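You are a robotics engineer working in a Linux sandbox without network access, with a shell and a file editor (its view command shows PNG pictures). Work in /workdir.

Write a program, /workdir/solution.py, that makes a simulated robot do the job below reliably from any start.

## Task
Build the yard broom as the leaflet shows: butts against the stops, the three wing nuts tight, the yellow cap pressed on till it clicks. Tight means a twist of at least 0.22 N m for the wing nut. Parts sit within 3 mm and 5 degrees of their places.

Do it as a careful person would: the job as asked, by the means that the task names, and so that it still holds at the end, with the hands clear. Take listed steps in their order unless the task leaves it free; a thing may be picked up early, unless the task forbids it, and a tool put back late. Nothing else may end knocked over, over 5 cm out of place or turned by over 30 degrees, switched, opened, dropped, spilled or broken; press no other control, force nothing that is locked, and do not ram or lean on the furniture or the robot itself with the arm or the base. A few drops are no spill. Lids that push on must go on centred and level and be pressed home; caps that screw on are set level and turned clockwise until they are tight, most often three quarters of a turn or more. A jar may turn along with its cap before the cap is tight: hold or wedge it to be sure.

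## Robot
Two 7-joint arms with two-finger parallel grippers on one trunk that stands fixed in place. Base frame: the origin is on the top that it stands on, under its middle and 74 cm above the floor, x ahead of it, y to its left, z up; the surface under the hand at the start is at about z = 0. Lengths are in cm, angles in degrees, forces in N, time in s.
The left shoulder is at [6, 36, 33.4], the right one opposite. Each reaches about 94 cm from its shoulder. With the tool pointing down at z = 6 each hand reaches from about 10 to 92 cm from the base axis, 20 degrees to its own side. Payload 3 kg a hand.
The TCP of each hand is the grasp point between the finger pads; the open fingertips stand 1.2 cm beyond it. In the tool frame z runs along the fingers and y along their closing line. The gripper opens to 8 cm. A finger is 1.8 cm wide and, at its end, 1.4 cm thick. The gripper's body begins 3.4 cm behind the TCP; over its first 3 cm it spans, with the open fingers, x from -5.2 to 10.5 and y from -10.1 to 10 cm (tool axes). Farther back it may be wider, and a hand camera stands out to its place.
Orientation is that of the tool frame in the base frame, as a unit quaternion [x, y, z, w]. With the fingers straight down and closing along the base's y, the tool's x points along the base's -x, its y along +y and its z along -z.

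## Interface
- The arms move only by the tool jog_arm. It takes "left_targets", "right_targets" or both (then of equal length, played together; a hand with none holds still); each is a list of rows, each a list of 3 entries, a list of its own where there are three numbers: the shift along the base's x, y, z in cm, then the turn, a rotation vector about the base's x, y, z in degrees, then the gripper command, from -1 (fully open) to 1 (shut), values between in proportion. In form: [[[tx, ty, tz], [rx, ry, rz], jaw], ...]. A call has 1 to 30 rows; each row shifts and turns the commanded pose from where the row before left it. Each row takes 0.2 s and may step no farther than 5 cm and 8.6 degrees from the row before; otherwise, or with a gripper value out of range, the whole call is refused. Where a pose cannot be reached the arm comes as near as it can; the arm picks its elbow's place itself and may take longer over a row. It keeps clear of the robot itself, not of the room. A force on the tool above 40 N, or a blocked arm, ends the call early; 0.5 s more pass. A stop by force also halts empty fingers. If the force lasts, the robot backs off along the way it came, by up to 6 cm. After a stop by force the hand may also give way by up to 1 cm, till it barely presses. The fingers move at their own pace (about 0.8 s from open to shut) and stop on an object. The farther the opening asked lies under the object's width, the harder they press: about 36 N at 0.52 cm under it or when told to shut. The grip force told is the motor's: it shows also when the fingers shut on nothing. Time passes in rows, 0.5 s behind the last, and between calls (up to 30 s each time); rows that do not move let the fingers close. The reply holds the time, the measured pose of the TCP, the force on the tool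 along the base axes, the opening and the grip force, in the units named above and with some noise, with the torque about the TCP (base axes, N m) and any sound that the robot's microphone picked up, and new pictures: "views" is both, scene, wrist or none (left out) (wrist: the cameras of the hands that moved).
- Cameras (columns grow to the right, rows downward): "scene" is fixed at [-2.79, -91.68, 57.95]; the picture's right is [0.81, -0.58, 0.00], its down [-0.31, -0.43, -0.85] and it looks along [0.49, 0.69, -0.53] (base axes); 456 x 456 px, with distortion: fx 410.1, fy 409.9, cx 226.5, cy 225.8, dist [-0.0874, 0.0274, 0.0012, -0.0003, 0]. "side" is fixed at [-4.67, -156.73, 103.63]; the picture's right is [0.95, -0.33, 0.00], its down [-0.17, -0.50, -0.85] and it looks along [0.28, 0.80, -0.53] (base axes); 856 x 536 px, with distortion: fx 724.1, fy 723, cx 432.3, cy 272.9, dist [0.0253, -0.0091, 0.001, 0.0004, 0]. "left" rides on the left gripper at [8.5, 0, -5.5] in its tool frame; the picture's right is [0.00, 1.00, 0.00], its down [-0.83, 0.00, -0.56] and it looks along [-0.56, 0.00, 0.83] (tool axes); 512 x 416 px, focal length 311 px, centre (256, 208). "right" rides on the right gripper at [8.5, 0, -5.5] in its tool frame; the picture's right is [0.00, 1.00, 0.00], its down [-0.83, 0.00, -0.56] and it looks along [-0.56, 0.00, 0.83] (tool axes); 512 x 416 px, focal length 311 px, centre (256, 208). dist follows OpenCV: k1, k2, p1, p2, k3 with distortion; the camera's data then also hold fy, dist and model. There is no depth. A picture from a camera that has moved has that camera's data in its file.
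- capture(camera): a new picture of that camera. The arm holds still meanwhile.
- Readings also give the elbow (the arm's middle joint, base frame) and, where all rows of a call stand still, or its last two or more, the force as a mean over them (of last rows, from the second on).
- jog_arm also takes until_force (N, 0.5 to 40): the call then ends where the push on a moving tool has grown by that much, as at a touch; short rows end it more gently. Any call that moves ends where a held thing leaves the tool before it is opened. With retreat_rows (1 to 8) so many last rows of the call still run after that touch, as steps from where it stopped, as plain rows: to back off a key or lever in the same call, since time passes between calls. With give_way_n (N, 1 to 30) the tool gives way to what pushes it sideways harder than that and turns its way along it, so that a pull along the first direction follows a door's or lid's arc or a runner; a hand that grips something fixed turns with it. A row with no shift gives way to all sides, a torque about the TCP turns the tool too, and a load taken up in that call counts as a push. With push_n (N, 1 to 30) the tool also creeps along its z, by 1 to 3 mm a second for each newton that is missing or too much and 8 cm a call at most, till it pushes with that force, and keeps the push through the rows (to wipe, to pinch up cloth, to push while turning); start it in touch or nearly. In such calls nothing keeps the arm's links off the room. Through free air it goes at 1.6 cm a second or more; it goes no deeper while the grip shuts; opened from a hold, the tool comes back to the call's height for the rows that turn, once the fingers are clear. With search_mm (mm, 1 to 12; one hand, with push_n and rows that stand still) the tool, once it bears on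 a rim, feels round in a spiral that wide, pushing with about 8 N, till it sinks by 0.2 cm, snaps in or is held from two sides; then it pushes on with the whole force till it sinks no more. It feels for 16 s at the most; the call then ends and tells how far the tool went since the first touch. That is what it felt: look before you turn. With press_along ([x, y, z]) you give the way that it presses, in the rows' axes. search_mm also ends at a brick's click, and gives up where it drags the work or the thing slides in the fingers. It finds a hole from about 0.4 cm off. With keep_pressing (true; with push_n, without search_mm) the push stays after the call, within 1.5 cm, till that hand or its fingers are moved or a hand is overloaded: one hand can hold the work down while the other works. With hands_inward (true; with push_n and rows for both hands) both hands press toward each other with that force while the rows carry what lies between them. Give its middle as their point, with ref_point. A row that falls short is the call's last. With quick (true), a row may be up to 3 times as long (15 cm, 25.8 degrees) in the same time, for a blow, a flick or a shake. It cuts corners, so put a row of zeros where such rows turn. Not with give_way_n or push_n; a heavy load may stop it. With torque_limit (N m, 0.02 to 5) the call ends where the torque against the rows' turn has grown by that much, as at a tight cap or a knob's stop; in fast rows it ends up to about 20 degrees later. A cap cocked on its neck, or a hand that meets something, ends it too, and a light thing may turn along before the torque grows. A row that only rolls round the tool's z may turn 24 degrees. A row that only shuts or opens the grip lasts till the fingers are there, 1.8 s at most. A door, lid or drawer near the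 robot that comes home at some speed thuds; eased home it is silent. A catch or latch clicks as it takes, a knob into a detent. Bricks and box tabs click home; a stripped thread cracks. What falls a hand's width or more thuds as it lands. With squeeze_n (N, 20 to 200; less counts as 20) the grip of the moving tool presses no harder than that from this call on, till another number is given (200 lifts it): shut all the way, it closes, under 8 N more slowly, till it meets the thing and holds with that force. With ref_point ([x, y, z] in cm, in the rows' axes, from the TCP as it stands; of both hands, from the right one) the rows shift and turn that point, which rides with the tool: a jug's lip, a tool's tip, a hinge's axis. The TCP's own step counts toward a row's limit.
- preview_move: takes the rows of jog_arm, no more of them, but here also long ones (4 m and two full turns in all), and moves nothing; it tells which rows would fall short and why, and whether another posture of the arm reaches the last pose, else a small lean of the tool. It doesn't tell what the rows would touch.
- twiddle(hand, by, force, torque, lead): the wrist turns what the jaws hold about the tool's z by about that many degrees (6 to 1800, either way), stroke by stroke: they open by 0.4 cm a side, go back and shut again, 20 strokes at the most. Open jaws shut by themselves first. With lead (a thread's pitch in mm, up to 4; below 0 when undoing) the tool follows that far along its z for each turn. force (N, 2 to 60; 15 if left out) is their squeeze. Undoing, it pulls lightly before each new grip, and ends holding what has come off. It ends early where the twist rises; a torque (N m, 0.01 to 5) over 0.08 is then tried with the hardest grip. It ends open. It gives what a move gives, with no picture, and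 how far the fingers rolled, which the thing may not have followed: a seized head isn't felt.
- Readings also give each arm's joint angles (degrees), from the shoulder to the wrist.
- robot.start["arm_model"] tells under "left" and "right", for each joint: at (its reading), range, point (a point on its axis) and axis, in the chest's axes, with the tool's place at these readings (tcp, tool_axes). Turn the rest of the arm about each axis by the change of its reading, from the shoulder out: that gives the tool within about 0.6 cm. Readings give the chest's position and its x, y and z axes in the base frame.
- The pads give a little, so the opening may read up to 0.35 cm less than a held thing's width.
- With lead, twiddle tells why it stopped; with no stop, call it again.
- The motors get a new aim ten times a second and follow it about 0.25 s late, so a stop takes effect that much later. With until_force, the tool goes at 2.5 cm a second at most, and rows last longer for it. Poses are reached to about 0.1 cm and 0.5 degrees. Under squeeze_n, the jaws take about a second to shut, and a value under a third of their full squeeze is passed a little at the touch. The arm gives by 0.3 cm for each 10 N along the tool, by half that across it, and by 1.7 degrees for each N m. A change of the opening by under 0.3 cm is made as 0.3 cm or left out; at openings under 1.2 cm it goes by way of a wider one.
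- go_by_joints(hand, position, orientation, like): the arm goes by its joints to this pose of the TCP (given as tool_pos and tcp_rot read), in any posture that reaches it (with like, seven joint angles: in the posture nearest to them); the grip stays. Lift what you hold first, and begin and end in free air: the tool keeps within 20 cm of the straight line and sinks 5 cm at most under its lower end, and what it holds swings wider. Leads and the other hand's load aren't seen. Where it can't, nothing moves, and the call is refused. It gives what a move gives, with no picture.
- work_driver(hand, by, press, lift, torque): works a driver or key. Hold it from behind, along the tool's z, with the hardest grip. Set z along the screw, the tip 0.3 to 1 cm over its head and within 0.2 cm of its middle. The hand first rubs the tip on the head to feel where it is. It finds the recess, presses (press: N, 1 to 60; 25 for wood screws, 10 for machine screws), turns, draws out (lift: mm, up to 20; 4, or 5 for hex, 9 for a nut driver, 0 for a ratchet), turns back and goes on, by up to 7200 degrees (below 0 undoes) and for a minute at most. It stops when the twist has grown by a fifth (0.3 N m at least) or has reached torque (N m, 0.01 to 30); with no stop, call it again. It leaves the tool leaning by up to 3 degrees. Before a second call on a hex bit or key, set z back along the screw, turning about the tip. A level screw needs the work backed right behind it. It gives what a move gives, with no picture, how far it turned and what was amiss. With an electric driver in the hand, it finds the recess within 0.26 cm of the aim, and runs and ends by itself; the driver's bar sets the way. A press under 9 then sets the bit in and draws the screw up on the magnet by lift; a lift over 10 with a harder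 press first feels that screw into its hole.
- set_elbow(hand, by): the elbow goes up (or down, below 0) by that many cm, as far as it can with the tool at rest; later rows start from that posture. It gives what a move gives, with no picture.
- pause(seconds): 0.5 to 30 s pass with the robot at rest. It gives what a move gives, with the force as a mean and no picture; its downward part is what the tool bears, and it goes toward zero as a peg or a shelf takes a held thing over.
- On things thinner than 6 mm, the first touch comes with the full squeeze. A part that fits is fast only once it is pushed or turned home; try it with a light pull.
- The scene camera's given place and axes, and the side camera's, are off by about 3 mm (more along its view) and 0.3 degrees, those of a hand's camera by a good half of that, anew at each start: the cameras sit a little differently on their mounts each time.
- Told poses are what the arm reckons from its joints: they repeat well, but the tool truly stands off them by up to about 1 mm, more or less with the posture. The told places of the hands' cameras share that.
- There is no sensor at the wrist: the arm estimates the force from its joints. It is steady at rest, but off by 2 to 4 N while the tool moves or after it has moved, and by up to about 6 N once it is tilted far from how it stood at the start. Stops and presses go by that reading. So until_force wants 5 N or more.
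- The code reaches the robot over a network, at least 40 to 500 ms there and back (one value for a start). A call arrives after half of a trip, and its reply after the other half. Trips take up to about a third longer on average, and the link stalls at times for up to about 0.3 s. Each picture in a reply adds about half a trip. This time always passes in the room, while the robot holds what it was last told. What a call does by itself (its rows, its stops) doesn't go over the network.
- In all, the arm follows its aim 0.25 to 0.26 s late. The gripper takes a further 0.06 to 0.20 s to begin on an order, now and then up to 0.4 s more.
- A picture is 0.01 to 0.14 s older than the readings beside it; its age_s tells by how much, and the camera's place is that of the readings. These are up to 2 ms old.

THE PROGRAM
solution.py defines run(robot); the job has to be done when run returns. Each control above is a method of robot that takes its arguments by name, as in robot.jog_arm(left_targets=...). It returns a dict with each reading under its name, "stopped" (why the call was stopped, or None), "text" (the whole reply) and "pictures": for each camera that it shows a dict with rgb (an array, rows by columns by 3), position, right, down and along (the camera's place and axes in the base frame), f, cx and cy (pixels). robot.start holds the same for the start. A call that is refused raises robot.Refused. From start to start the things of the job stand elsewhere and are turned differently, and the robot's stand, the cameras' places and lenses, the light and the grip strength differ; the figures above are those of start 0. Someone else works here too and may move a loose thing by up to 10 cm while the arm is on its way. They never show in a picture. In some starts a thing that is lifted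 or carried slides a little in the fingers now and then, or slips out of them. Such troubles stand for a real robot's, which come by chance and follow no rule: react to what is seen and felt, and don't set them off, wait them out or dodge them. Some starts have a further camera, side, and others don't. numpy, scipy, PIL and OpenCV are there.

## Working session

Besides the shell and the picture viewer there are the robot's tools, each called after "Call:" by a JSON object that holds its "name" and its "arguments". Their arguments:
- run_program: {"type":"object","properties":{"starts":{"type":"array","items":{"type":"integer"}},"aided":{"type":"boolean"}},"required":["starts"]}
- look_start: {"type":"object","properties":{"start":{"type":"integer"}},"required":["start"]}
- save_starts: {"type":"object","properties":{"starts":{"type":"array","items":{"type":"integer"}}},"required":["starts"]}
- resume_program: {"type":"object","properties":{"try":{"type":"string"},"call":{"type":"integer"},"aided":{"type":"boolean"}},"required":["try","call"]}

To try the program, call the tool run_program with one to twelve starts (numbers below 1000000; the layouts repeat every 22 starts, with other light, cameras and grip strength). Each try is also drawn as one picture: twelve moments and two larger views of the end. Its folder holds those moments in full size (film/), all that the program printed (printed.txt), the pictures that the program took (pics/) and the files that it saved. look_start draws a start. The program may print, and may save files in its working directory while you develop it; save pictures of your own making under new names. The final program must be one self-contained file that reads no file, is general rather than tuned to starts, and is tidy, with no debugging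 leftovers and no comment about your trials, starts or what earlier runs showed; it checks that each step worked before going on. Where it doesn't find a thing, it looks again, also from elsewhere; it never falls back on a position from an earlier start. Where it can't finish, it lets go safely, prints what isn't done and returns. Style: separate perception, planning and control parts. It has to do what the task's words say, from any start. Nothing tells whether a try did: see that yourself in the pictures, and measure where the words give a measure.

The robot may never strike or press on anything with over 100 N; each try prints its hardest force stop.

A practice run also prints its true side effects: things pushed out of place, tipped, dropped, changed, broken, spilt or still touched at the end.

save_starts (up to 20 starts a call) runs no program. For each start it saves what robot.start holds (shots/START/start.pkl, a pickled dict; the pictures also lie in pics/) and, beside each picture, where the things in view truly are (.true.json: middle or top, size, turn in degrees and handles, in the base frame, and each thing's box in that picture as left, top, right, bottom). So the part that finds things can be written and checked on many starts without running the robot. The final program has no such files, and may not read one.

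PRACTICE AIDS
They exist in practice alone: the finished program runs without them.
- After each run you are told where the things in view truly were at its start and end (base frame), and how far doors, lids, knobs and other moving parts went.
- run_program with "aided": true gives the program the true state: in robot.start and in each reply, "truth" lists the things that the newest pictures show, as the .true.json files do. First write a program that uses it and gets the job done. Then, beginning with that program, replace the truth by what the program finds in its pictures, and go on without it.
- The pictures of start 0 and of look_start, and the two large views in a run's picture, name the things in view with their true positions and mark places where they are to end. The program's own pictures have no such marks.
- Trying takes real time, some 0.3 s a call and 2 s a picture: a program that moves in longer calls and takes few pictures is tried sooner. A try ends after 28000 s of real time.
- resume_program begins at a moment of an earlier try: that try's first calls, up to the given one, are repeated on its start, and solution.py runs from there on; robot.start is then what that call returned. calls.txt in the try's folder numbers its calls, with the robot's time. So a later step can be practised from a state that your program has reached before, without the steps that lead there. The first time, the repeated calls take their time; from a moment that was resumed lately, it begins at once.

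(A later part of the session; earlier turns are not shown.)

```bash
cd /workdir && sed -n 1,430p src/p40*.py
```

```text
# ======================================================================================
# Planning. A stance is a tool pose as six numbers: x, y, z, yaw, pitch and roll.
# ======================================================================================

Solid = namedtuple("Solid", "low high pad", defaults=[0.0])
Kind = namedtuple("Kind", "name solids shape find grasps rest seats", defaults=[None] * 5)
# A grasp: the tool's pose in the thing's axes, the width between the fingers and their opening
# before. An exact one is fit for assembly. The hand first looks from peek farther on the camera's
# side, and it sets the thing down with the pitch put, which may tip the thing over.
Grasp = namedtuple("Grasp", "tool width opening cost exact peek put", defaults=[0.0, False, 0.0, 0.0])
# A transfer takes a thing to a target on the table or, with a seat, into the broom.
Transfer = namedtuple("Transfer", "thing arm grasp target seat", defaults=[None])

GRID = np.array(list(itertools.product(*map(np.arange, *TABLE))))
FINGERTIP = 1.2
LIFT, HOVER = 3.0, 7.0
NUT_GRIP, WING_CLEARANCE = FINGERTIP + 0.35, 4.6
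# How far the plans keep an arm from the rest of the robot: as a rule, and where nothing else will do.
CAUTION, DARING = 1.5, -1.5
LAST_RESORT = 30
MOST_MOVES, MOST_TROUBLES = 60, 10


class Thing:
    """Something on the table. Once it is in the broom it has a seat: its pose in the shell's axes."""

    def __init__(self, kind, pose):
        self.kind, self.pose, self.seat, self.lost = kind, pose, None, False

    @property
    def middle(self):
        return self.pose(middle_of(self.kind))

    @property
    def body(self):
        return moved(self.pose, balls(self.kind.solids))


def grid_cells(spots):
    """The numbers of the points of GRID that lie nearest to these spots."""
    size = np.int32(TABLE[1] - TABLE[0])
    return np.clip(np.int32(np.round(spots - TABLE[0])), 0, size - 1) @ (size[1], 1)


def corners(solid):
    return np.array(list(itertools.product(*zip(np.subtract(solid.low, solid.pad), np.add(solid.high, solid.pad)))))


def balls(solids, spacing=1.5):
    """Rows of x, y, z and radius that fill these solids."""
    return np.array([(*point, solid.pad) for solid in solids for point in itertools.product(
        *(np.linspace(a, b, int(np.ceil((b - a) / spacing)) + 1) for a, b in zip(solid.low, solid.high)))])


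def middle_of(kind):
    return np.mean([np.add(solid.low, solid.high) / 2 for solid in kind.solids], axis=0)


def lowest(body):
    return np.min(body[:, 2] - body[:, 3])


def moved(pose, body):
    return np.column_stack([pose(body[:, :3]), body[:, 3]])


@functools.lru_cache(maxsize=None)
def gripper_balls(opening):
    inner = opening / 2
    fingers = [Solid((-0.9, min(side * a, side * b), z0), (0.9, max(side * a, side * b), z1)) for side in (1, -1)
               for a, b, z0, z1 in ((inner, inner + 1.4, -0.6, FINGERTIP), (inner + 0.3, inner + 2.3, -3.4, -1.8))]
    housing = [Solid((-1.6, -8.6, -8.9), (1.6, 8.6, -4.9), 1.5), Solid((-5.2, -1.8, -8.5), (-5.2, 1.8, -4.5)),
               Solid((9.23, 0, -6.58), (9.23, 0, -6.58), 1.85), Solid((4, 0, -9), (8, 0, -9), 1.2),
               Solid((0, 0, -22), (0, 0, -14), 6.0)]
    return np.vstack([balls(fingers, 1.0), balls(housing, 2.0)])


def gap_between(body, other):
    """The least distance between two sets of balls."""
    a, b = body.reshape(-1, 1, 4), other.reshape(1, -1, 4)
    return np.min(np.linalg.norm(a[..., :3] - b[..., :3], axis=-1) - a[..., 3] - b[..., 3])


class Obstacles:
    """The solids of some things."""

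    def __init__(self, things):
        pairs = [(thing, solid) for thing in things for solid in thing.kind.solids]
        self.things = [thing for thing, _ in pairs]
        self.axes = np.array([thing.pose.R for thing in self.things]).reshape(-1, 3, 3)
        self.centres = np.array([t.pose(np.add(s.low, s.high) / 2) for t, s in pairs]).reshape(-1, 3)
        self.halves = np.array([np.subtract(s.high, s.low) / 2 for _, s in pairs]).reshape(-1, 3)
        self.pads = np.array([solid.pad for _, solid in pairs])
        self.spans = np.einsum("nij,nj->ni", np.abs(self.axes), self.halves) + self.pads[:, None]

    def clearances(self, spots, z=1.5):
        """How far each of these spots, at this height over the table, is from the nearest solid."""
        points = np.column_stack([spots[:, :2], np.full(len(spots), z)])
        local = np.einsum("pnj,njk->pnk", points[:, None] - self.centres, self.axes)
        return np.min(np.linalg.norm(np.maximum(np.abs(local) - self.halves, 0), axis=-1) - self.pads, axis=1)

    def near(self, body, margin):
        """The things that come nearer to these balls than the margin."""
        reach = body[:, 3].max() + margin
        low, high = body[:, :3].min(0) - reach, body[:, :3].max(0) + reach
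        found = []
        for n in np.flatnonzero(np.all((self.centres + self.spans > low) & (self.centres - self.spans < high), 1)):
            outside = np.maximum(np.abs((body[:, :3] - self.centres[n]) @ self.axes[n]) - self.halves[n], 0)
            gap = np.min(np.sqrt(np.einsum("ij,ij->i", outside, outside)) - body[:, 3])
            if gap - self.pads[n] < margin and self.things[n] not in found:
                found.append(self.things[n])
        return found

    def meet_arm(self, arm, stances):
        """Whether an arm's links touch anything but the robot, which keeps clear of itself."""
        return any(thing.kind not in (ARM_BASE, POLE) for thing in self.near(arm.links(stances), 0.0))


def stance_axes(stances):
    return Rotation.from_euler("ZYX", stances[..., 3:] * (1, -1, 1), degrees=True).as_matrix() * (-1, 1, -1)


def stance_pose(stance):
    return Pose(stance[:3], stance_axes(stance))


def raised(stance, by):
    return stance + (0, 0, by, 0, 0, 0)


def backed(stance, by, aside=0.0):
    """The stance drawn back along the tool, and shifted toward the camera's side."""
    return stance + np.r_[stance_axes(stance) @ (aside, 0, -by), 0, 0, 0]


def between(a, b, step, angle):
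    """The stances that lead evenly from a to b in steps no longer than these, b among them."""
    change = b - a
    count = max(np.linalg.norm(change[:3]) / step, (np.hypot(*change[3:5]) + abs(change[5])) / angle, 1)
    return np.linspace(a, b, int(np.ceil(count - 1e-9)) + 1)[1:]


class Arm:
    """What one arm can reach with its elbow up."""
    UPPER, FORE, WRIST, HAND, LEAST_STRETCH = 32.66, 39.28, 8.8, 20.7, 20.8
    HAND_BULK = np.array([(0, 0, -1, 2.6), (9.2, 0, -6.6, 1.0), (0, -7, -6.9, 2.3), (0, 7, -6.9, 2.3), (0, 0, -6.9, 2.3),
                          (0, 0, -14, 5.5), (0, 0, -20.7, 4.9)])

    def __init__(self, side, model, chest):
        self.side = side
        self.shoulder = np.add(chest, model["point"][0])
        self.sense = -np.sign(model["axis"][0][2])
        self.mid_roll = np.mean(model["range"][6]) * self.sense
        self.half_roll = np.ptp(model["range"][6]) / 2
        self.cramped, self.parking = False, None

    def stance(self, pose):
        """The stance of a tool pose, with the yaw that lies in the range of the last joint."""
        yaw, pitch, roll = Rotation.from_matrix(pose.R * (-1, 1, -1)).as_euler("ZYX", degrees=True)
        middle = self.mid_yaw(pose.p)
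        return np.array([*pose.p, middle + wrap(yaw - middle), -pitch, roll])

    def posture(self, stances):
        """Per stance: the tool's axes, the level way outward, the way from wrist to hand, the wrist, the forearm's slope."""
        stances = np.atleast_2d(stances)
        axes = stance_axes(stances)
        along = axes[:, :, 2]
        hub = stances[:, :3] - self.HAND * along - self.shoulder
        outward = unit(hub * (1, 1, 0))
        offset = unit(outward - np.sum(outward * along, 1, keepdims=True) * along)
        wrist = hub - self.WRIST * offset
        stretch = np.linalg.norm(wrist, axis=1)
        bend = np.arccos(np.clip((self.FORE ** 2 + stretch ** 2 - self.UPPER ** 2) / (2 * self.FORE * stretch), -1, 1))
        return axes, outward, offset, wrist, np.arcsin(wrist[:, 2] / stretch) - bend

    def mid_yaw(self, point):
        """The tool's yaw at this point with the last joint in the middle of its range."""
        return heading(point - self.shoulder) + self.mid_roll

    def ease(self, stances):
        return self.eases(stances).min()

    def eases(self, stances):
        """How far each of these stances is from the arm's limits; below zero it is out of reach.

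        A tool that leans sideways counts as a limit, for it makes the elbow swing out.
        """
        axes, outward, offset, wrist, slope = self.posture(stances)
        along, stretch = axes[:, :, 2], np.linalg.norm(wrist, axis=1)
        flex = np.degrees(slope - np.arctan2(np.sum(outward * along, 1), -along[:, 2])) + 77.9
        aside = np.degrees(np.arcsin(np.abs(np.sum(np.cross(outward, EZ) * along, 1))))
        roll = np.degrees(np.arctan2(np.sum(offset * axes[:, :, 1], 1), -np.sum(offset * axes[:, :, 0], 1)))
        return np.min([stretch - self.LEAST_STRETCH, 69.5 - stretch, np.sum(wrist * outward, 1) - 11.0,
                       (flex + 22.0 - 1.5 * aside) / 2, (21.5 - aside) / 3,
                       (self.half_roll - 6.0 - 0.6 * aside - np.abs(wrap(-roll - self.mid_roll))) / 4], axis=0)

    def comfort(self, points):
        """How far within its reach each of these points on the table lies, for a tool that points down."""
        own, other = (np.linalg.norm((points - self.shoulder * (1, side, 1))[..., :2], axis=-1) for side in (1, -1))
        return np.min([own - self.LEAST_STRETCH - 9.5, 75.0 - own, other - 24.0], axis=0)

    def forearm(self, stances):
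        """Per stance: the tool's axes, the level way outward, and five points from the wrist to the elbow."""
        axes, outward, _, wrist, slope = self.posture(stances)
        along = np.cos(slope)[:, None] * outward + np.sin(slope)[:, None] * EZ
        return axes, outward, (self.shoulder + wrist)[:, None] - np.linspace(0, self.FORE, 5)[:, None] * along[:, None]

    def links(self, stances):
        """Balls that fill the wrist and the forearm at these stances."""
        _, outward, points = self.forearm(stances)
        centres = np.vstack([points + aside * np.cross(outward, EZ)[:, None] for aside in (-5.5, 5.5)]).reshape(-1, 3)
        return np.column_stack([centres, np.full(len(centres), 7.0)])

    def bulk(self, stances):
        """Per stance, balls from the fingers to the elbow, as wide as the robot keeps its other parts from them."""
        axes, _, points = self.forearm(stances)
        hand = self.HAND_BULK[:, :3] @ axes.transpose(0, 2, 1) + np.atleast_2d(stances)[:, None, :3]
        radii = np.tile(np.r_[self.HAND_BULK[:, 3], 8.5, 8, 8, 8, 8.8], (len(hand), 1))
        return np.dstack([np.hstack([hand, points]), radii])

    def barrier(self, stance):
        """Balls round all that the other arm must keep from while this one is at a stance."""
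        bulk, = self.bulk(stance)
        return np.vstack([bulk, [(*self.shoulder + share * (bulk[-1, :3] - self.shoulder), 11.3) for share in (0.33, 0.66)],
                          [(*self.shoulder[:2], z, radius) for z, radius in ((3, 12), (11, 12), (self.shoulder[2], 14.3))],
                          [(-0.6, 0, z, 6.0) for z in (2, 10)]])

    def passes(self, stances, barrier, margin):
        return gap_between(self.bulk(stances), barrier) > margin

    def squared(self, stance, joints):
        """Joint angles near these that put the elbow in the upright plane through shoulder and hand."""
        outward = heading(self.posture(stance)[1][0])
        return [-self.sense * outward, joints[1], 0.0, joints[3], 0.0, joints[5], self.sense * (stance[3] - outward)]


def lowest_corner(pitch):
    """How far the lower corner of a fingertip lies under the TCP."""
    return FINGERTIP * np.cos(np.radians(pitch)) + 0.9 * abs(np.sin(np.radians(pitch)))


def leaning(x, tips, pitches, width, opening, cost, exact=False, peek=0.0):
    """Grasps across a thing's x axis, the fingertips at the height tips; they lean where an upright hand has no room."""
    return [Grasp(tool_pose((x, 0, tips + lowest_corner(pitch)), yaw, pitch), width, opening, cost + abs(pitch) / 10,
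                  exact, peek, pitch) for pitch in pitches for yaw in (0, 180)]


def shell_grasps(pose):
    """By the walls of the handle's channel or, where those are out of reach, by a stud."""
    return (leaning(2.3, SHELL_FLOOR + 0.12, [0], 3.34, 5.0, 0, True)
            + [grasp for x in (2.5, 5.9) for grasp in leaning(x, SHELL_FLOOR + 0.08, (-18, -10, 10, 18), 3.34, 5.0, 2 * x, True)]
            + [Grasp(tool_pose(stud + (STOP_TOP + 0.2 + FINGERTIP) * EZ, yaw), 2 * STUD_RADIUS, 2.4, LAST_RESORT)
               for stud in STUDS[:2] for yaw in (0, 180)])


def cover_grasps(pose):
    """By the knob; the exact ones bring a hole into the camera's view."""
    return [Grasp(tool_pose((KNOB_X, y, COVER_THICK + 0.15 + FINGERTIP), yaw), KNOB_WIDTH, 3.8, 0, y * yaw < 0, 2.0)
            for y in (0, 2.9, -2.9) for yaw in (90, -90)]


def bar_grasps(pose):
    depth = min(BAR_THICK + 0.4, pose.p[2] - 0.03)
    return [Grasp(tool_pose((0, y, FINGERTIP - depth), yaw), 2 * BAR_HALF[0], 4.2, 0, y * yaw < 0, 2.0)
            for y in (0, 2.9, -2.9) for yaw in (90, -90)]


def bundle_grasps(pose):
    """The exact ones have the tie in the camera's view."""
    upright = [Grasp(tool_pose((x, 0, FINGERTIP - 0.6), yaw), width, width + 1.3, abs(x - 17) / 2,
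                     yaw == 0 and 12 < x < 17, max(x - 5, 0) * (yaw == 0 and x < 17))
               for x, width in ((16, 2.1), (13.5, 2.0), (22, 2.3), (28, 2.6), (7.5, 1.8), (3, 1.8)) for yaw in (0, 180)]
    return upright + [grasp for x, radius in ((1.2, 0.9), (4, 0.9), (25, 1.23), (29, 1.33))
                      for grasp in leaning(x, 0.1 - radius, (-32, -18, 18, 32), 2 * radius, 2 * radius + 1.3, abs(x - 17) / 2)]


def handle_grasps(pose):
    return [Grasp(tool_pose((x, 0, FINGERTIP - 0.9), yaw), 2 * radius, 4.0, abs(x - 15) / 4, yaw == 0 and x < 12, 3.0)
            for x, radius in ((10.8, HANDLE_RADIUS), (16, HANDLE_RADIUS), (23, SPIGOT_RADIUS)) for yaw in (0, 180)]


def washer_grasps(pose):
    tips = -min(WASHER_THICK + 0.1, pose.p[2] - 0.03)
    return [Grasp(tool_pose((0, 0, tips + FINGERTIP), yaw, pitch),
                  2 * WASHER_RADIUS, 3.4, abs(pitch) / 2, True, -6.0, pitch) for yaw in (0, 180) for pitch in (0, -14)]


def is_upright(pose, axis):
    return pose.R[2, axis] > 0.7


def grip_grasps(pose):
    """A standing grip is laid on its side where that can be done."""
    width = 2 * GRIP_RADIUS
    if not is_upright(pose, 0):
        return [Grasp(tool_pose((x, 0, FINGERTIP - 1.1), yaw), width, 4.6, abs(x - 6) / 2, yaw == 0 and x == 6)
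                for x in (6.0, 2.5, 9.5) for yaw in (0, 180)]
    return [Grasp(pose.inv() @ tool_pose(pose(x * EX), yaw, pitch), width, 5.0, cost, put=put)
            for x, pitch, put, cost in ((9.0, 40, -48, 0), (9.0, -55, 28, 1), (9.0, 26, -48, 2), (9.6, 0, 0, LAST_RESORT))
            for yaw in range(0, 360, 15)]


def cap_grasps(pose):
    width = 2 * CAP_RADIUS
    if not is_upright(pose, 0):
        return [Grasp(tool_pose((1.3, 0, FINGERTIP - 1.05), yaw), width, 4.2, 0, yaw == 0) for yaw in (0, 180)]
    return [Grasp(pose.inv() @ tool_pose(pose.p + (lowest_corner(pitch) + 0.2) * EZ, yaw, pitch), width, 4.2, cost, put=put)
            for pitch, put, cost in ((-45, 28, 0), (28, -45, 0), (0, 0, LAST_RESORT)) for yaw in range(0, 360, 15)]


def nut_grasps(pose):
    """An upright nut is taken by its boss, a lying one by its wing tips, so as to be stood up.

    One that is hemmed in is taken higher up: by its wings, or by the ends of its boss.
    """
    if is_upright(pose, 2):
        return (leaning(0, 0.15, [0], 2 * BOSS_RADIUS, 2.8, 0, True, -6.0)
                + leaning(0, BOSS_HEIGHT + 0.1, (0, -15, 15), 2 * WING_HALF, 1.6, LAST_RESORT))
    thread, floor = heading(pose.R[:, 2]), pose.p[2] - BOSS_RADIUS

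    def grasp(along, tips, yaw, pitch, *more, put):
        spot = pose(along * EZ) * (1, 1, 0) + (floor + tips + lowest_corner(pitch)) * EZ
        return Grasp(pose.inv() @ tool_pose(spot, thread + yaw, pitch), *more, put=put)

    span = 3.4 * np.hypot(*pose.R[:2, 0])
    return ([grasp(1.45 + 0.012 * abs(pitch), 0.08, yaw, pitch, span, 4.6, cost, put=put) for yaw, pitch, put, cost in
             ((180, 20, -48, 0), (0, -40, 28, 0), (180, 0, 0, LAST_RESORT), (0, 0, 0, LAST_RESORT))]
            + [grasp(1.45, 0.08, yaw + askew, 0, span, 4.6, LAST_RESORT + 10, put=0) for yaw in (0, 180) for askew in (-18, 18)]
            + [grasp(0.8, 0.1, yaw, pitch, 1.6, 3.0, LAST_RESORT + 4 + abs(pitch) / 6, put=pitch)
               for yaw in (90, -90) for pitch in (0, -18, 18)]
            + [grasp(BOSS_HEIGHT / 2, 0.92, yaw, pitch, BOSS_HEIGHT, 2.2, LAST_RESORT + 14 + abs(pitch) / 6, put=pitch)
               for yaw in (90, -90) for pitch in (0, -12, 12)])


def rests_level(height):
    """A function that tells how a thing comes to rest on the table when let go at a pose."""
    return lambda pose: Pose.flat(*pose.p[:2], height, pose.yaw)


def bundle_rest(pose):
    return rests_level(0.0)(pose) @ BUNDLE_REST


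def tube_rest(radius):
    return lambda pose: standing(pose.p * (1, 1, 0)) if is_upright(pose, 0) else rests_level(radius)(pose)


def nut_rest(pose):
    if is_upright(pose, 2):
        return rests_level(0.0)(pose)
    return lying_nut(pose(0.95 * EZ) * (1, 1, 0) + BOSS_RADIUS * EZ, heading(pose.R[:, 2]))


def rod(start, end, radius):
    return Solid((start + 0.6 * radius, 0, 0), (end - 0.6 * radius, 0, 0), radius)


def plate(top):
    return [Solid((-7.4, -12, 0), (1.5, 12, top)), Solid((1.5, -8.5, 0), (4.5, 8.5, top)),
            Solid((4.5, -4.5, 0), (7.4, 4.5, top))]


def slot(number):
    """Where a bundle lies in the shell: the grooves fan out from a point on the handle's side."""
    return (Pose.flat(FAN_CENTRE, 0, SHELL_FLOOR + BUTT_RADIUS, 180 + (number - 3.5) * FAN_STEP)
            @ Pose(STOP_RADIUS * EX))


def on_studs():
    """Where washer and nut meet on each stud."""
    return [Pose.flat(*stud[:2], 3.5, yaw) for stud in STUDS for yaw in range(0, 180, 30)]


def on_handle(x):
    return [Pose((STUDS[2][0] - HANDLE_HOLE + x, 0, 1.65))]


SHELL = Kind("shell", plate(SHELL_FLOOR)
             + [Solid((-7.4, -10, 0), (0.8, 10, STOP_TOP)), Solid((1.2, -1.7, 0), (7.2, 1.7, 1.9))]
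             + [Solid(stud + STUD_RADIUS * EZ, stud + (STUD_TOP - STUD_RADIUS) * EZ, STUD_RADIUS) for stud in STUDS],
             shell_shape, find_shells, shell_grasps, rests_level(0), [Pose()])
BUNDLE = Kind("bundle", [rod(0, 9.5, BUTT_RADIUS), rod(9, 21, 1.12), rod(20, BUNDLE_LENGTH, 1.4)],
              bundle_shape, find_bundles, bundle_grasps, bundle_rest, [slot(number) for number in range(8)])
BAR = Kind("clamp bar", [Solid((-1.3, -11.8, -BAR_THICK), (1.3, 11.8, 0))], bar_shape, find_bars, bar_grasps,
           rests_level(BAR_THICK), [Pose.flat(KNOB_X, 0, 2.7, yaw) for yaw in (0, 180)])
HANDLE = Kind("handle", [rod(0, HANDLE_STEP, HANDLE_RADIUS), rod(HANDLE_STEP - 1, HANDLE_LENGTH, SPIGOT_RADIUS)],
              handle_shape, find_handles, handle_grasps, rests_level(HANDLE_RADIUS), on_handle(0))
COVER = Kind("cover", plate(COVER_THICK) + [Solid((KNOB_X - 1, -5.9, 0), (KNOB_X + 1, 5.9, KNOB_TOP))],
             cover_shape, find_covers, cover_grasps, rests_level(0), [Pose(2.8 * EZ)])
WASHER = Kind("washer", [Solid((-0.9, -0.9, -WASHER_THICK), (0.9, 0.9, 0))],
              washer_shape, fit_washer, washer_grasps, rests_level(WASHER_THICK), on_studs())
NUT = Kind("wing nut", [Solid((-0.6, -0.6, 0), (0.6, 0.6, BOSS_HEIGHT)), Solid((-1.5, 0, 1.0), (1.5, 0, 1.7), 0.2)],
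           nut_shape, fit_nut, nut_grasps, nut_rest, on_studs())
GRIP = Kind("grip", [rod(0, GRIP_LENGTH, GRIP_RADIUS)], grip_shape, find_grips, grip_grasps,
            tube_rest(GRIP_RADIUS), on_handle(HANDLE_STEP))
CAP = Kind("cap", [Solid((0.7, -0.7, -0.7), (1.6, 0.7, 0.7), 0.7), rod(2.3, CAP_LENGTH, 0.9)],
           cap_shape, find_caps, cap_grasps, tube_rest(CAP_RADIUS), on_handle(HANDLE_LENGTH - CAP_DEPTH))
TRAY = Kind("tray", [Solid((-4.8, -13.5, 0), (4.8, 13.5, TRAY_TOP - 0.1))]
            + [Solid((0.9, y - 0.5, 0), (5.0, y + 0.5, 2.0)) for y in (-7, 7)]
            + [Solid((x - 1.5, y - 0.35, 0), (x + 1.5, y + 0.35, 1.7)) for x, y, _ in WASHERS_ON_TRAY],
            tray_shape, find_trays)
LEAFLET = Kind("leaflet", [Solid((0, -LEAFLET_HALF, -16), (32, LEAFLET_HALF, 0), 0.3)])
OTHER_WORK = Kind("other work", [Solid((12, -100, 0), (100, -2, 5)), Solid((31, -100, 0), (100, 0, 30))])
WALL = Kind("wall", [Solid((0, -200, 0), (20, 200, 150))])
ARM_BASE = Kind("robot", [Solid((0, 0, 0), (0, 0, 45), 7.5), Solid((-16, -6.5, 0), (-3, 6.5, 1), 3.0)])
POLE = Kind("pole", [Solid((-4, 0, 0), (0, 0, 60), 5.5)])
# The room that the broom takes, and that which the hands need round and over it.
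HEAD_ROOM = Kind("head", plate(3.5) + [Solid(stud + (-1.4, -1.4, 0), stud + (1.4, 1.4, 5.6)) for stud in STUDS])
FAN_ROOM = Kind("fan", [Solid((x - 7, -half, 0), (x, half, 3)) for x, half in zip(range(-7, -35, -7), (11, 12, 13, 14.3))])
LANE_ROOM = Kind("lane", [Solid((7, -2.7, 0), (15, 2.7, 3)), Solid((15, -1.3, 0), (35, 1.3, 3))])
TAIL_ROOM = Kind("tail", [Solid((21, -2.8, 0), (47, 2.8, 3))])
HAND_ROOM = Kind("hands", [Solid((-19, -20, 6), (6, 20, 25)), Solid((6, -10, 6), (48, 10, 25))])
# The leaflet's steps: what is fitted, how many of it, and the room that must be free for it.
STEPS = [(SHELL, 1, HEAD_ROOM), (BUNDLE, 8, FAN_ROOM), (BAR, 1, HEAD_ROOM), (HANDLE, 1, LANE_ROOM), (COVER, 1, HEAD_ROOM),
         (WASHER, 3, HEAD_ROOM), (NUT, 3, TAIL_ROOM), (GRIP, 1, TAIL_ROOM), (CAP, 1, TAIL_ROOM)]


def survey_tour(left, right, shift):
    """Rows of hand, x, y, pitch and roll that lead from the hands' first y over the whole table."""
    return [(0, 50, max(left, 25), 0, 0),
            (1, 58 + shift, right - 6, -25, 0), (1, 30 + abs(shift), right - 6, -30, 0),
            (0, 40, max(left + 5, 36), -10, 0),
            (1, 30 + abs(shift), right + 16, -30, 0), (1, 58 + shift, right + 16, -25, 0),
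            (1, 45, min(right, -25), -10, 0),
            (0, 60 + shift, left - 6, -25, 0), (0, 32 + abs(shift), left - 6, -30, 0),
            (0, 36 + abs(shift), left + 10, -30, 12), (0, 62 + shift, left + 10, -25, 12)]
```

```bash
cd /workdir && sed -n 431,840p src/p40*.py
```

```text
class Workshop:
    """What is known of the table, and the plans that follow from it."""

    def __init__(self, arms):
        self.arms = arms
        self.parts = []
        self.fixtures = [Thing(ARM_BASE, Pose(arm.shoulder * (1, 1, 0))) for arm in arms]
        self.fixtures += [Thing(POLE, Pose()), Thing(WALL, Pose((87.5, 0, 0)))]
        self.site = None
        self.barriers, self.refused, self.caution = {}, [], CAUTION

    def furnish(self, tray, leaflet, wall, tips):
        """Note the fixtures. The table beyond the bundles' tips is left to the other work."""
        self.parts = []
        self.fixtures[4:] = [Thing(TRAY, tray), Thing(LEAFLET, leaflet @ Pose(R=turn(-LEAFLET_LEAN * EY))),
                             Thing(WALL, Pose.flat(0, wall, 0, 90)), Thing(OTHER_WORK, Pose((tips - 3.5) * EY))]
        for arm, other in zip(self.arms, self.arms[::-1]):
            arm.cramped, arm.parking = wall - arm.shoulder[1] < 42, self.parking_stance(arm)
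            self.barriers[other] = arm.barrier(arm.parking)

    def all(self, kind):
        return [thing for thing in self.parts + self.fixtures if thing.kind is kind]

    def loose(self, kind):
        return [thing for thing in self.all(kind) if not thing.seat]

    def fitted(self, kind):
        return [thing for thing in self.all(kind) if thing.seat]

    def one(self, kind):
        return self.all(kind)[0]

    def head(self):
        """The part by which the broom's place is seen."""
        return (self.fitted(COVER) or self.all(SHELL))[0]

    def free_seats(self, kind):
        return [seat for seat in kind.seats
                if all(np.linalg.norm((seat.p - thing.seat.p)[:2]) > 1.0 for thing in self.fitted(kind))]

    def team(self):
        """The arm that works at the handle's end, and the one that works at the head meanwhile."""
        first = int(np.argmax(self.team_comforts(self.site.R[None], self.site.p[None])))
        return self.arms[first], self.arms[1 - first]

    def steadying(self, kind):
        """The arm and the grasp that keep the broom still, by the end of its handle or by the cover's knob."""
        arm, fixed = self.team()[kind is COVER], Obstacles(self.fixtures)
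        grasps = (cover_grasps(self.site) if kind is COVER else
                  [Grasp(tool_pose((x, 0, FINGERTIP - 1.3), yaw), 2 * SPIGOT_RADIUS, 4.4) for x in (29, 26) for yaw in (180, 0)])
        for grasp in grasps:
            if self.allows(arm, self.site @ kind.seats[0] @ grasp.tool, grasp.opening, fixed):
                return arm, grasp._replace(peek=0.0)
        raise Trouble(f"the broom cannot be held by its {kind.name}")

    def turners(self, seat):
        """The arms that can give a nut in this seat half a turn at a stroke, the one with most ease first."""
        fixed, spot = Obstacles(self.fixtures), self.site(seat.p + NUT_GRIP * EZ)
        arms = [arm for arm in self.arms if all(self.allows(arm, tool_pose(spot, arm.mid_yaw(spot) + yaw), WING_CLEARANCE, fixed)
                                                for yaw in range(-90, 91, 30))]
        return sorted(arms, key=lambda arm: -min(arm.comfort(spot), 5.0))

    def team_comforts(self, axes, origins):
        """Per arm at the handle's end and per pose of the shell: how well within reach the work of both arms lies."""
        ends = [np.min([arm.comfort(axes @ (x * EX) + origins) for x in (27, 34, 41)], axis=0) + 1.5 for arm in self.arms]
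        heads = [np.min([arm.comfort(axes @ stud + origins) for stud in STUDS], axis=0) + 1.0 for arm in self.arms]
        return np.minimum(ends, heads[::-1])

    def obstacles(self, *but, also=()):
        return Obstacles([thing for thing in [*self.parts, *self.fixtures, *also] if thing not in but])

    def rooms(self, kind):
        """The rooms that the broom comes to fill before a thing of this kind is fitted.

        Till the shell is in place, bundles may lie where the fan will be.
        """
        last = 0 if kind is BUNDLE and self.loose(SHELL) else [step[0] for step in STEPS].index(kind)
        return [Thing(room, self.site) for room in {room.name: room for _, _, room in STEPS[:last + 1]}.values()]

    def set_site(self, pose):
        """The shell is to lie here, or lies here with all that is fitted to it."""
        self.site = pose
        for thing in self.parts:
            if thing.seat:
                thing.pose = pose @ thing.seat

    def floor(self, spot):
        """The height of what a small thing at this spot would lie on."""
        tops = [0.0]
        for thing, outline, top in ((self.one(TRAY), rectangle(*TRAY_HALF), TRAY_TOP), (self.one(COVER), OUTLINE, COVER_THICK)):
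            if cv2.pointPolygonTest(np.float32(outline), tuple(thing.pose.inv()(spot)[:2]), False) > 0:
                tops.append(thing.pose.p[2] + top)
        return max(tops)

    def floors(self, spot):
        """The heights on which a small thing near this spot may lie."""
        return {self.floor(spot + 1.5 * level(yaw)) for yaw in range(0, 360, 45)}

    def vacant(self, points):
        """Which of these points lie on no known thing but the tray."""
        leaflet = self.one(LEAFLET)
        local = leaflet.pose.inv()(points * (1, 1, 0))
        known = Obstacles([t for t in self.parts + self.fixtures if not t.lost and t.kind not in (TRAY, LEAFLET)])
        return (known.clearances(points) > 0.7) & ((local[:, 0] < -0.5) | (np.abs(local[:, 1]) > LEAFLET_HALF + 2))

    def is_new(self, kind, pose):
        """Whether a thing at this pose is none of those of its kind whose places are known."""
        return all(other.lost or np.linalg.norm(other.middle - pose(middle_of(kind))) > 1.5 for other in self.all(kind))

    def in_the_way(self, body, margin):
        return Obstacles([thing for thing in self.parts if not thing.seat]).near(body, margin)

    def site_costs(self, axes, origins):
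        """Per pose of the shell: how strained the arms are there, and how much must go by way of the table."""
        def comfort(point):
            return np.array([arm.comfort(axes @ point + origins) for arm in self.arms])

        knob, fan = KNOB_X * EX, [slot(number)(15 * EX) for number in (0, 7)]
        errands = [(self.one(BAR).middle, knob, 3.0), (self.one(COVER).pose(knob), knob, 1.5),
                   (self.one(HANDLE).pose(11 * EX), 12 * EX, 0.5)]
        errands += [(bundle.pose(15 * EX), np.mean(fan, axis=0), 0.7) for bundle in self.all(BUNDLE)]
        errands += [(washer.middle, stud, 0.7) for washer in self.all(WASHER) for stud in STUDS]
        costs = sum(cost * np.all(np.minimum(comfort(place), [[arm.comfort(source)] for arm in self.arms]) < 0.5, axis=0)
                    for source, place, cost in errands)
        alone = np.min([comfort(place).max(0) for place in (*fan, *STUDS, 12 * EX)], axis=0)
        together = self.team_comforts(axes, origins).max(0)
        return costs - 2 * np.minimum(alone, 3) - np.minimum(together, 3) + 50 * (np.minimum(alone, together) < 0)

    def roomy_sites(self):
        """The axes and origins of the shell's poses at which the broom and the hands keep clear of the fixtures."""
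        fixed, axes, origins = Obstacles(self.fixtures), [], []
        spots = GRID[(GRID[:, 0] > 20) & (GRID[:, 0] < 64) & (GRID[:, 1] % 2 == 0)]
        rooms = [(fixed.clearances(GRID, z), balls([solid._replace(high=(*solid.high[:2], solid.low[2]))
                                                    for room in kinds for solid in room.solids], 3.0))
                 for z, kinds in ((1.0, (TAIL_ROOM, LANE_ROOM, FAN_ROOM, HEAD_ROOM)), (7.0, (HAND_ROOM,)))]
        for yaw in range(2, 360, 4):
            free = spots
            for clearances, body in rooms:
                for points in np.array_split(moved(Pose.flat(0, 0, 0, yaw), body), 8):
                    free = free[np.all(clearances[grid_cells(free[:, None] + points[:, :2])] > 0.9, axis=1)]
            axes += [turn(yaw * EZ)] * len(free)
            origins += [(*spot, 0.0) for spot in free]
        return np.reshape(axes, (-1, 3, 3)), np.reshape(origins, (-1, 3))

    def likely_sites(self, count):
        """Poses for the shell, well apart, that leave room for the broom; each with its cost, best first."""
        axes, origins = self.roomy_sites()
        costs = self.site_costs(axes, origins)
        loose = Obstacles([thing for thing in self.parts if thing.kind is not SHELL])
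        head, rest = balls(HEAD_ROOM.solids, 2.5), balls(FAN_ROOM.solids + LANE_ROOM.solids + TAIL_ROOM.solids, 2.5)
        found = []
        for number in np.argsort(costs)[:min(1500, np.sum(costs < 40))]:
            pose = Pose(origins[number], axes[number])
            cost = sum(2.0 if thing.kind is BUNDLE else 1.0 for thing in loose.near(moved(pose, head), 1.0))
            found.append((costs[number] + cost + 0.3 * len(loose.near(moved(pose, rest), 0.5)), pose))
        sites = []
        for cost, pose in sorted(found, key=lambda site: site[0]):
            if all(np.linalg.norm(pose(STUDS) - other(STUDS), axis=1).max() > 4.0 for _, other in sites):
                sites.append((cost, pose))
        return sites[:count]

    def rehearse(self, site):
        """Play the whole job through in thought; tell how much has to go by way of the table."""
        shop, cost = copy.copy(self), 0.0
        shop.parts, shop.site = [copy.copy(thing) for thing in self.parts], site
        if not all([shop.steadying(HANDLE), shop.steadying(COVER), *(shop.team()[1] in shop.turners(s) for s in NUT.seats[::6])]):
            raise Trouble("the nuts are out of reach")
        for _ in range(MOST_MOVES):
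            way = shop.next_move()
            if way is None:
                return cost
            way.thing.seat = way.seat
            way.thing.pose = way.target if way.seat else way.thing.kind.rest(way.target)
            cost += 0 if way.seat else {WASHER.name: 8.0, BAR.name: 5.0}.get(way.thing.kind.name, 0.6)
            log('   ', way.thing.kind.name, way.arm.side, 'IN' if way.seat else way.thing.middle[:2])
        raise Trouble("the plan leads nowhere")

    def choose_site(self):
        """The best of the first few likely sites at which the whole job can be done."""
        workable = []
        for cost, site in self.likely_sites(12):
            try:
                workable.append((cost + self.rehearse(site), site))
                log('site', fp(site), round(cost, 1), round(workable[-1][0], 1))
            except Trouble as trouble:
                log('site', fp(site), round(cost, 1), trouble)
                continue
            if len(workable) == 3:
                break
        if not workable:
            raise Trouble("there is no room to build the broom")
        self.site = min(workable, key=lambda choice: choice[0])[1]

    def parking_stance(self, arm):
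        """High up and drawn in, turned away from the other arm as far as the wall lets it."""
        walls = Obstacles(self.all(WALL))
        for yaw in np.sign(arm.shoulder[1]) * np.arange(50, -31, -10):
            stance = np.r_[arm.shoulder[:2] + 32 * level(yaw)[:2], 42, yaw, 0, 0]
            if not walls.near(moved(stance_pose(stance), gripper_balls(8.0)), 6.0):
                break
        return stance

    def allows(self, arm, tool, opening, obstacles, peek=0.0):
        """Whether the arm can come down to this tool pose from above."""
        if tool.R[2, 2] > -0.3 or np.linalg.norm((tool.p - arm.shoulder)[:2]) > 90:
            return False
        stance, hand = arm.stance(tool), gripper_balls(round(opening, 1))
        body, above = moved(tool, hand), [backed(stance, HOVER), backed(stance, HOVER, peek)]
        way = np.array([stance, raised(stance, LIFT), *above])
        return (lowest(body) > -0.05 and arm.ease(way) > 0 and not obstacles.near(body, 0.1)
                and not any(other is arm and np.all(np.abs(stance - failed) < (2, 2, 10, 12, 5, 5)) for other, failed in self.refused)
                and not obstacles.meet_arm(arm, stance) and arm.passes(way, self.barriers[arm], self.caution)
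                and not any(obstacles.near(moved(stance_pose(up), hand), 0.9) for up in above))

    def picks(self, thing, pose, exact=False, without=(), also=(), under=np.inf):
        """The arms and grasps, under a cost, by which a thing at this pose can be taken, were some things gone or others there."""
        obstacles = self.obstacles(thing, *without, also=also)
        grasps = [grasp._replace(peek=grasp.peek * exact) for grasp in thing.kind.grasps(pose)
                  if grasp.cost < under and (grasp.exact or not exact)]
        return [(arm, grasp) for grasp in grasps for arm in self.arms
                if self.allows(arm, pose @ grasp.tool, grasp.opening, obstacles, grasp.peek)]

    def effort(self, way):
        """What a transfer costs: a poor grasp, much turning, a strained arm."""
        start, goal = (way.arm.stance(end @ way.grasp.tool) for end in (way.thing.pose, way.target))
        return way.grasp.cost + abs(goal[3] - start[3]) / 60 - min(way.arm.ease([start, goal]), 6.0)

    def fittings(self, thing, picks, seats):
        """The transfers by which these picks go on into these seats."""
        fixed = Obstacles(self.fixtures)
        arms = self.turners(seats[0]) if thing.kind is NUT else self.team()[:1] if thing.kind in (GRIP, CAP) else self.arms
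        return (Transfer(thing, arm, grasp, self.site @ seat, seat) for arm, grasp in picks if arm in arms
                for seat in seats if self.allows(arm, self.site @ seat @ grasp.tool, grasp.opening, fixed))

    def fitters(self, thing, seats):
        """The arms that can put a thing in one of these seats."""
        grasps = [grasp for grasp in thing.kind.grasps(self.site @ seats[0]) if grasp.exact]
        return [arm for arm in self.arms if any(self.fittings(thing, [(arm, grasp) for grasp in grasps], seats))]

    def deliveries(self, thing, seats):
        """The ways to bring a thing to one of these seats, best first."""
        return sorted(self.fittings(thing, self.picks(thing, thing.pose, exact=True), seats), key=self.effort)

    def parkings(self, thing, picks, takers):
        """Ways to set a thing down clear of all else and of the broom, best within reach of one of the takers."""
        others = self.obstacles(thing)
        room = np.min([others.clearances(GRID) - 1.6, Obstacles(self.rooms(thing.kind)).clearances(GRID) - 2.0,
                       GRID[:, 0] - 12.0, 78.0 - GRID[:, 0]], axis=0)
        spots = GRID[(room > 0) & np.all(GRID % 2 == 0, axis=1)]
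        spots = np.column_stack([spots, np.zeros(len(spots))])
        reach = np.max([arm.comfort(spots) for arm in takers], axis=0)
        base = np.linalg.norm(spots - thing.middle, axis=1) / 10 - np.minimum(reach, 0) * 2 - np.minimum(reach, 8) / 3
        body, choices = balls(thing.kind.solids, 2.5), []
        for number, (arm, grasp) in enumerate(picks[:12]):
            for spin in range(-180, 180, 15):
                tool = tool_pose((0, 0, 0), arm.stance(thing.pose @ grasp.tool)[3] + spin, grasp.put)
                target = tool @ grasp.tool.inv()
                height = 0.08 - min(lowest(moved(target, body)), -lowest_corner(grasp.put))
                target = target.shifted(height * EZ - target(middle_of(thing.kind)) * (1, 1, 0))
                tool, footprint = target @ grasp.tool, moved(target, body)
                need = footprint[:, 3] + 6.0 * (footprint[:, 2] > 6)
                spare = np.min(room[grid_cells(spots[:, None, :2] + footprint[:, :2])] - need, axis=1)
                free = spots[spare > 0]
                if not len(free):
                    continue
                stances = arm.stance(tool) + np.column_stack([free, np.zeros_like(free)])
                ease = np.minimum(arm.eases(stances), arm.eases(raised(stances, LIFT)))
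                costs = ((base - np.minimum(spare, 2.5))[spare > 0] + grasp.cost + number / 4 + abs(spin) / 60
                         - np.minimum(ease, 4) / 2 + 1000 * (ease <= 0))
                for rank in range(8):
                    best = np.argmin(costs)
                    if costs[best] < 500:
                        choices.append((costs[best] + rank, arm, grasp, target.shifted(free[best])))
                    costs[np.linalg.norm(free - free[best], axis=1) < 5.0] += 1000
        for _, arm, grasp, target in sorted(choices, key=lambda choice: choice[0]):
            if self.allows(arm, target @ grasp.tool, grasp.opening, others):
                yield Transfer(thing, arm, grasp, target)

    def side_step(self, thing, seats=None):
        """A move of a thing to where it can be fitted from, or at least nearer to that; None if there is none.

        Without seats it must go in any case, and any place will do from which it can be taken again.
        """
        wanted, rooms = seats or self.free_seats(thing.kind), self.rooms(thing.kind)
        takers = self.fitters(thing, wanted) or self.arms
        picks = sorted(self.picks(thing, thing.pose), key=lambda pick: self.effort(Transfer(thing, *pick, thing.pose)))

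        def merit(pose):
            if any(self.fittings(thing, self.picks(thing, pose, exact=True, also=rooms), wanted)):
                return 3
            arms = [arm for arm, _ in self.picks(thing, pose, also=rooms, under=LAST_RESORT)]
            return bool(arms) + any(arm in takers for arm in arms)

        best = (merit(thing.pose) if seats else 0, None)
        for count, way in enumerate(itertools.islice(self.parkings(thing, picks, takers) if picks else (), 150)):
            best = max(best, (merit(thing.kind.rest(way.target)), way), key=lambda choice: choice[0])
            if best[0] == 3 or best[1] and (count > 60 or way.grasp.cost >= LAST_RESORT and best[0] == 2):
                break
        return best[1]

    def make_way(self, things, seats=None):
        """A side step of one of these things or, failing that, of a thing that keeps the hands from one."""
        blockers = (other for thing in things for other in self.parts if other is not thing and not other.seat
                    and len(self.picks(thing, thing.pose, without=[other])) > len(self.picks(thing, thing.pose)))
        for way in itertools.chain((self.side_step(thing, seats) for thing in things), map(self.side_step, blockers)):
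            if way:
                return way
        raise Trouble(f"the {things[0].kind.name} cannot be moved")

    def next_bundle(self):
        """A move toward filling the groove that has least in its way, best with a bundle that is in the way."""
        body = balls(BUNDLE.solids)
        blocked = {seat: self.in_the_way(moved(self.site @ seat, body), 2.0) for seat in self.free_seats(BUNDLE)}
        seat = min(blocked, key=lambda s: len(blocked[s]) - 0.9 * any(thing.kind is BUNDLE for thing in blocked[s]))
        bundles = sorted([thing for thing in blocked[seat] if thing.kind is BUNDLE] or self.loose(BUNDLE),
                         key=lambda bundle: -sum(bundle in things for things in blocked.values()))
        if any(thing is not bundles[0] for thing in blocked[seat]):
            return self.make_way([t for t in blocked[seat] if t.kind is not BUNDLE] or bundles[::-1])
        ways = (way for bundle in bundles for way in self.deliveries(bundle, [seat]))
        return next(ways, None) or self.make_way(bundles, [seat])

    def hemmed_in(self):
        """The parts that can be taken now, but not once the broom has grown beside them."""
        for thing in self.parts:
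            rooms = self.rooms(thing.kind) if thing.kind in (WASHER, NUT, GRIP, CAP) else self.rooms(SHELL)
            if (thing.kind is not SHELL and Obstacles(rooms).near(thing.body, 10.0) and self.picks(thing, thing.pose)
                    and not self.picks(thing, thing.pose, also=rooms)):
                yield thing

    def next_part(self, kind, room):
        """A move toward filling the seat of this kind that the fewest loose parts can get to."""
        blockers = [t for t in self.in_the_way(moved(self.site, balls(room.solids)), 1.0) if t.kind is not kind]
        if blockers:
            return self.make_way(blockers)
        if kind is SHELL:
            for way in filter(None, map(self.side_step, self.hemmed_in())):
                return way
        groups = [list(seats) for _, seats in itertools.groupby(self.free_seats(kind), lambda seat: tuple(seat.p))]
        seats, ways = min(((seats, [way for thing in self.loose(kind) for way in self.deliveries(thing, seats)])
                           for seats in groups), key=lambda choice: len({way.thing for way in choice[1]}))
        if not ways:
            return self.make_way(self.loose(kind), seats)
        return min(ways, key=self.effort)

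    def next_move(self):
        """The transfer that the job calls for next; None when all is fitted."""
        try:
            self.caution = CAUTION
            return self.plan_move()
        except Trouble:
            self.caution = DARING
            return self.plan_move()

    def plan_move(self):
        """A standing grip is laid down early, lest it be knocked over; else the leaflet sets the order."""
        grip = self.one(GRIP)
        if is_upright(grip.pose, 0) and self.picks(grip, grip.pose, under=LAST_RESORT):
            way = self.side_step(grip)
            if way and way.grasp.cost < LAST_RESORT:
                return way
        for kind, _, room in STEPS:
            if self.loose(kind):
                return self.next_bundle() if kind is BUNDLE else self.next_part(kind, room)
        return None

    def routes(self, arm, start, goal, opening, load, obstacles, barrier):
        """Ways from one stance to another, clear of the obstacles and the other arm: up, across, by a hub if need be, down."""
        hand = gripper_balls(round(opening, 1))
        first_gap, last_gap = (gap_between(arm.bulk(end), barrier) - 0.3 for end in (start, goal))
        leeway = min(CAUTION, first_gap, max(last_gap, DARING - 1.0))

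        def clear(stances, margin):
            stances = np.vstack([stances[:1]] + [between(a, b, 2.5, 6.0) for a, b in zip(stances, stances[1:])])
            if (arm.ease(stances[1:]) < min(0.0, arm.ease(start) - 1.0) or not arm.passes(stances, barrier, leeway)
                    or obstacles.meet_arm(arm, stances[1:])):
                return False
            axes = stance_axes(stances)
            for body in [hand] if load is None else [load, hand]:
                points = (body[:, :3] @ axes.transpose(0, 2, 1) + stances[:, None, :3]).reshape(-1, 3)
                swept = np.column_stack([points, np.tile(body[:, 3], len(stances))])
                if (lowest(swept) < min(margin, 0.5) or obstacles.near(swept, margin)
                        or body is load and gap_between(swept, barrier[:len(arm.HAND_BULK)]) < 2.0):
                    return False
            return True

        first, last = (end * (1, 1, 1, 1, 0, 0) for end in (start, goal))
        crossings = [[start, goal], [start, first, last, goal]]
        for x, y in itertools.product(range(30, 62, 6), range(-48, 84, 8)):
            turns = [np.array([x, y, 0, yaw, 0, 0]) for yaw in (start[3], (start[3] + goal[3]) / 2, goal[3])]
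            crossings += [[start, turns[1], goal], [start, *turns[::2], goal], [start, first, *turns[::2], last, goal]]
        choices = [(rise + 3 * len(way) + np.linalg.norm(np.diff(np.array(way)[:, :2], axis=0), axis=1).sum(), rise, way)
                   for way in crossings for rise in (0, 3, 7, 12, 20, 30)]
        for _, rise, way in sorted(choices, key=lambda choice: choice[0])[:400]:
            way = np.array(way)
            way[:, 2] = np.maximum(way[:, 2], min(start[2], goal[2]) + rise)
            if clear(way, 0.8):
                yield [*way, goal]

    def lookouts(self):
        """Spots from over which the whole of the work's part of the table can be seen."""
        first, last = self.one(OTHER_WORK).pose.p[1] + 12, self.all(WALL)[-1].pose.p[1] - 18
        return np.array(list(itertools.product((30, 54), np.linspace(first, last, 5))))

    def viewpoints(self, arm, eye, near):
        """Stances that put the hand camera at this place, looking down; those like a given stance first."""
        tools = [tool_pose(eye, near[3] + yaw, -20) @ Pose(-CAMERA_MOUNT.p) for yaw in range(0, 360, 20)]
        stances = [arm.stance(tool) for tool in tools if self.allows(arm, tool, 8.0, self.obstacles())]
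        return sorted(stances, key=lambda s: abs(s[3] - near[3]) / 30 - min(arm.ease(s), 4.0))
```

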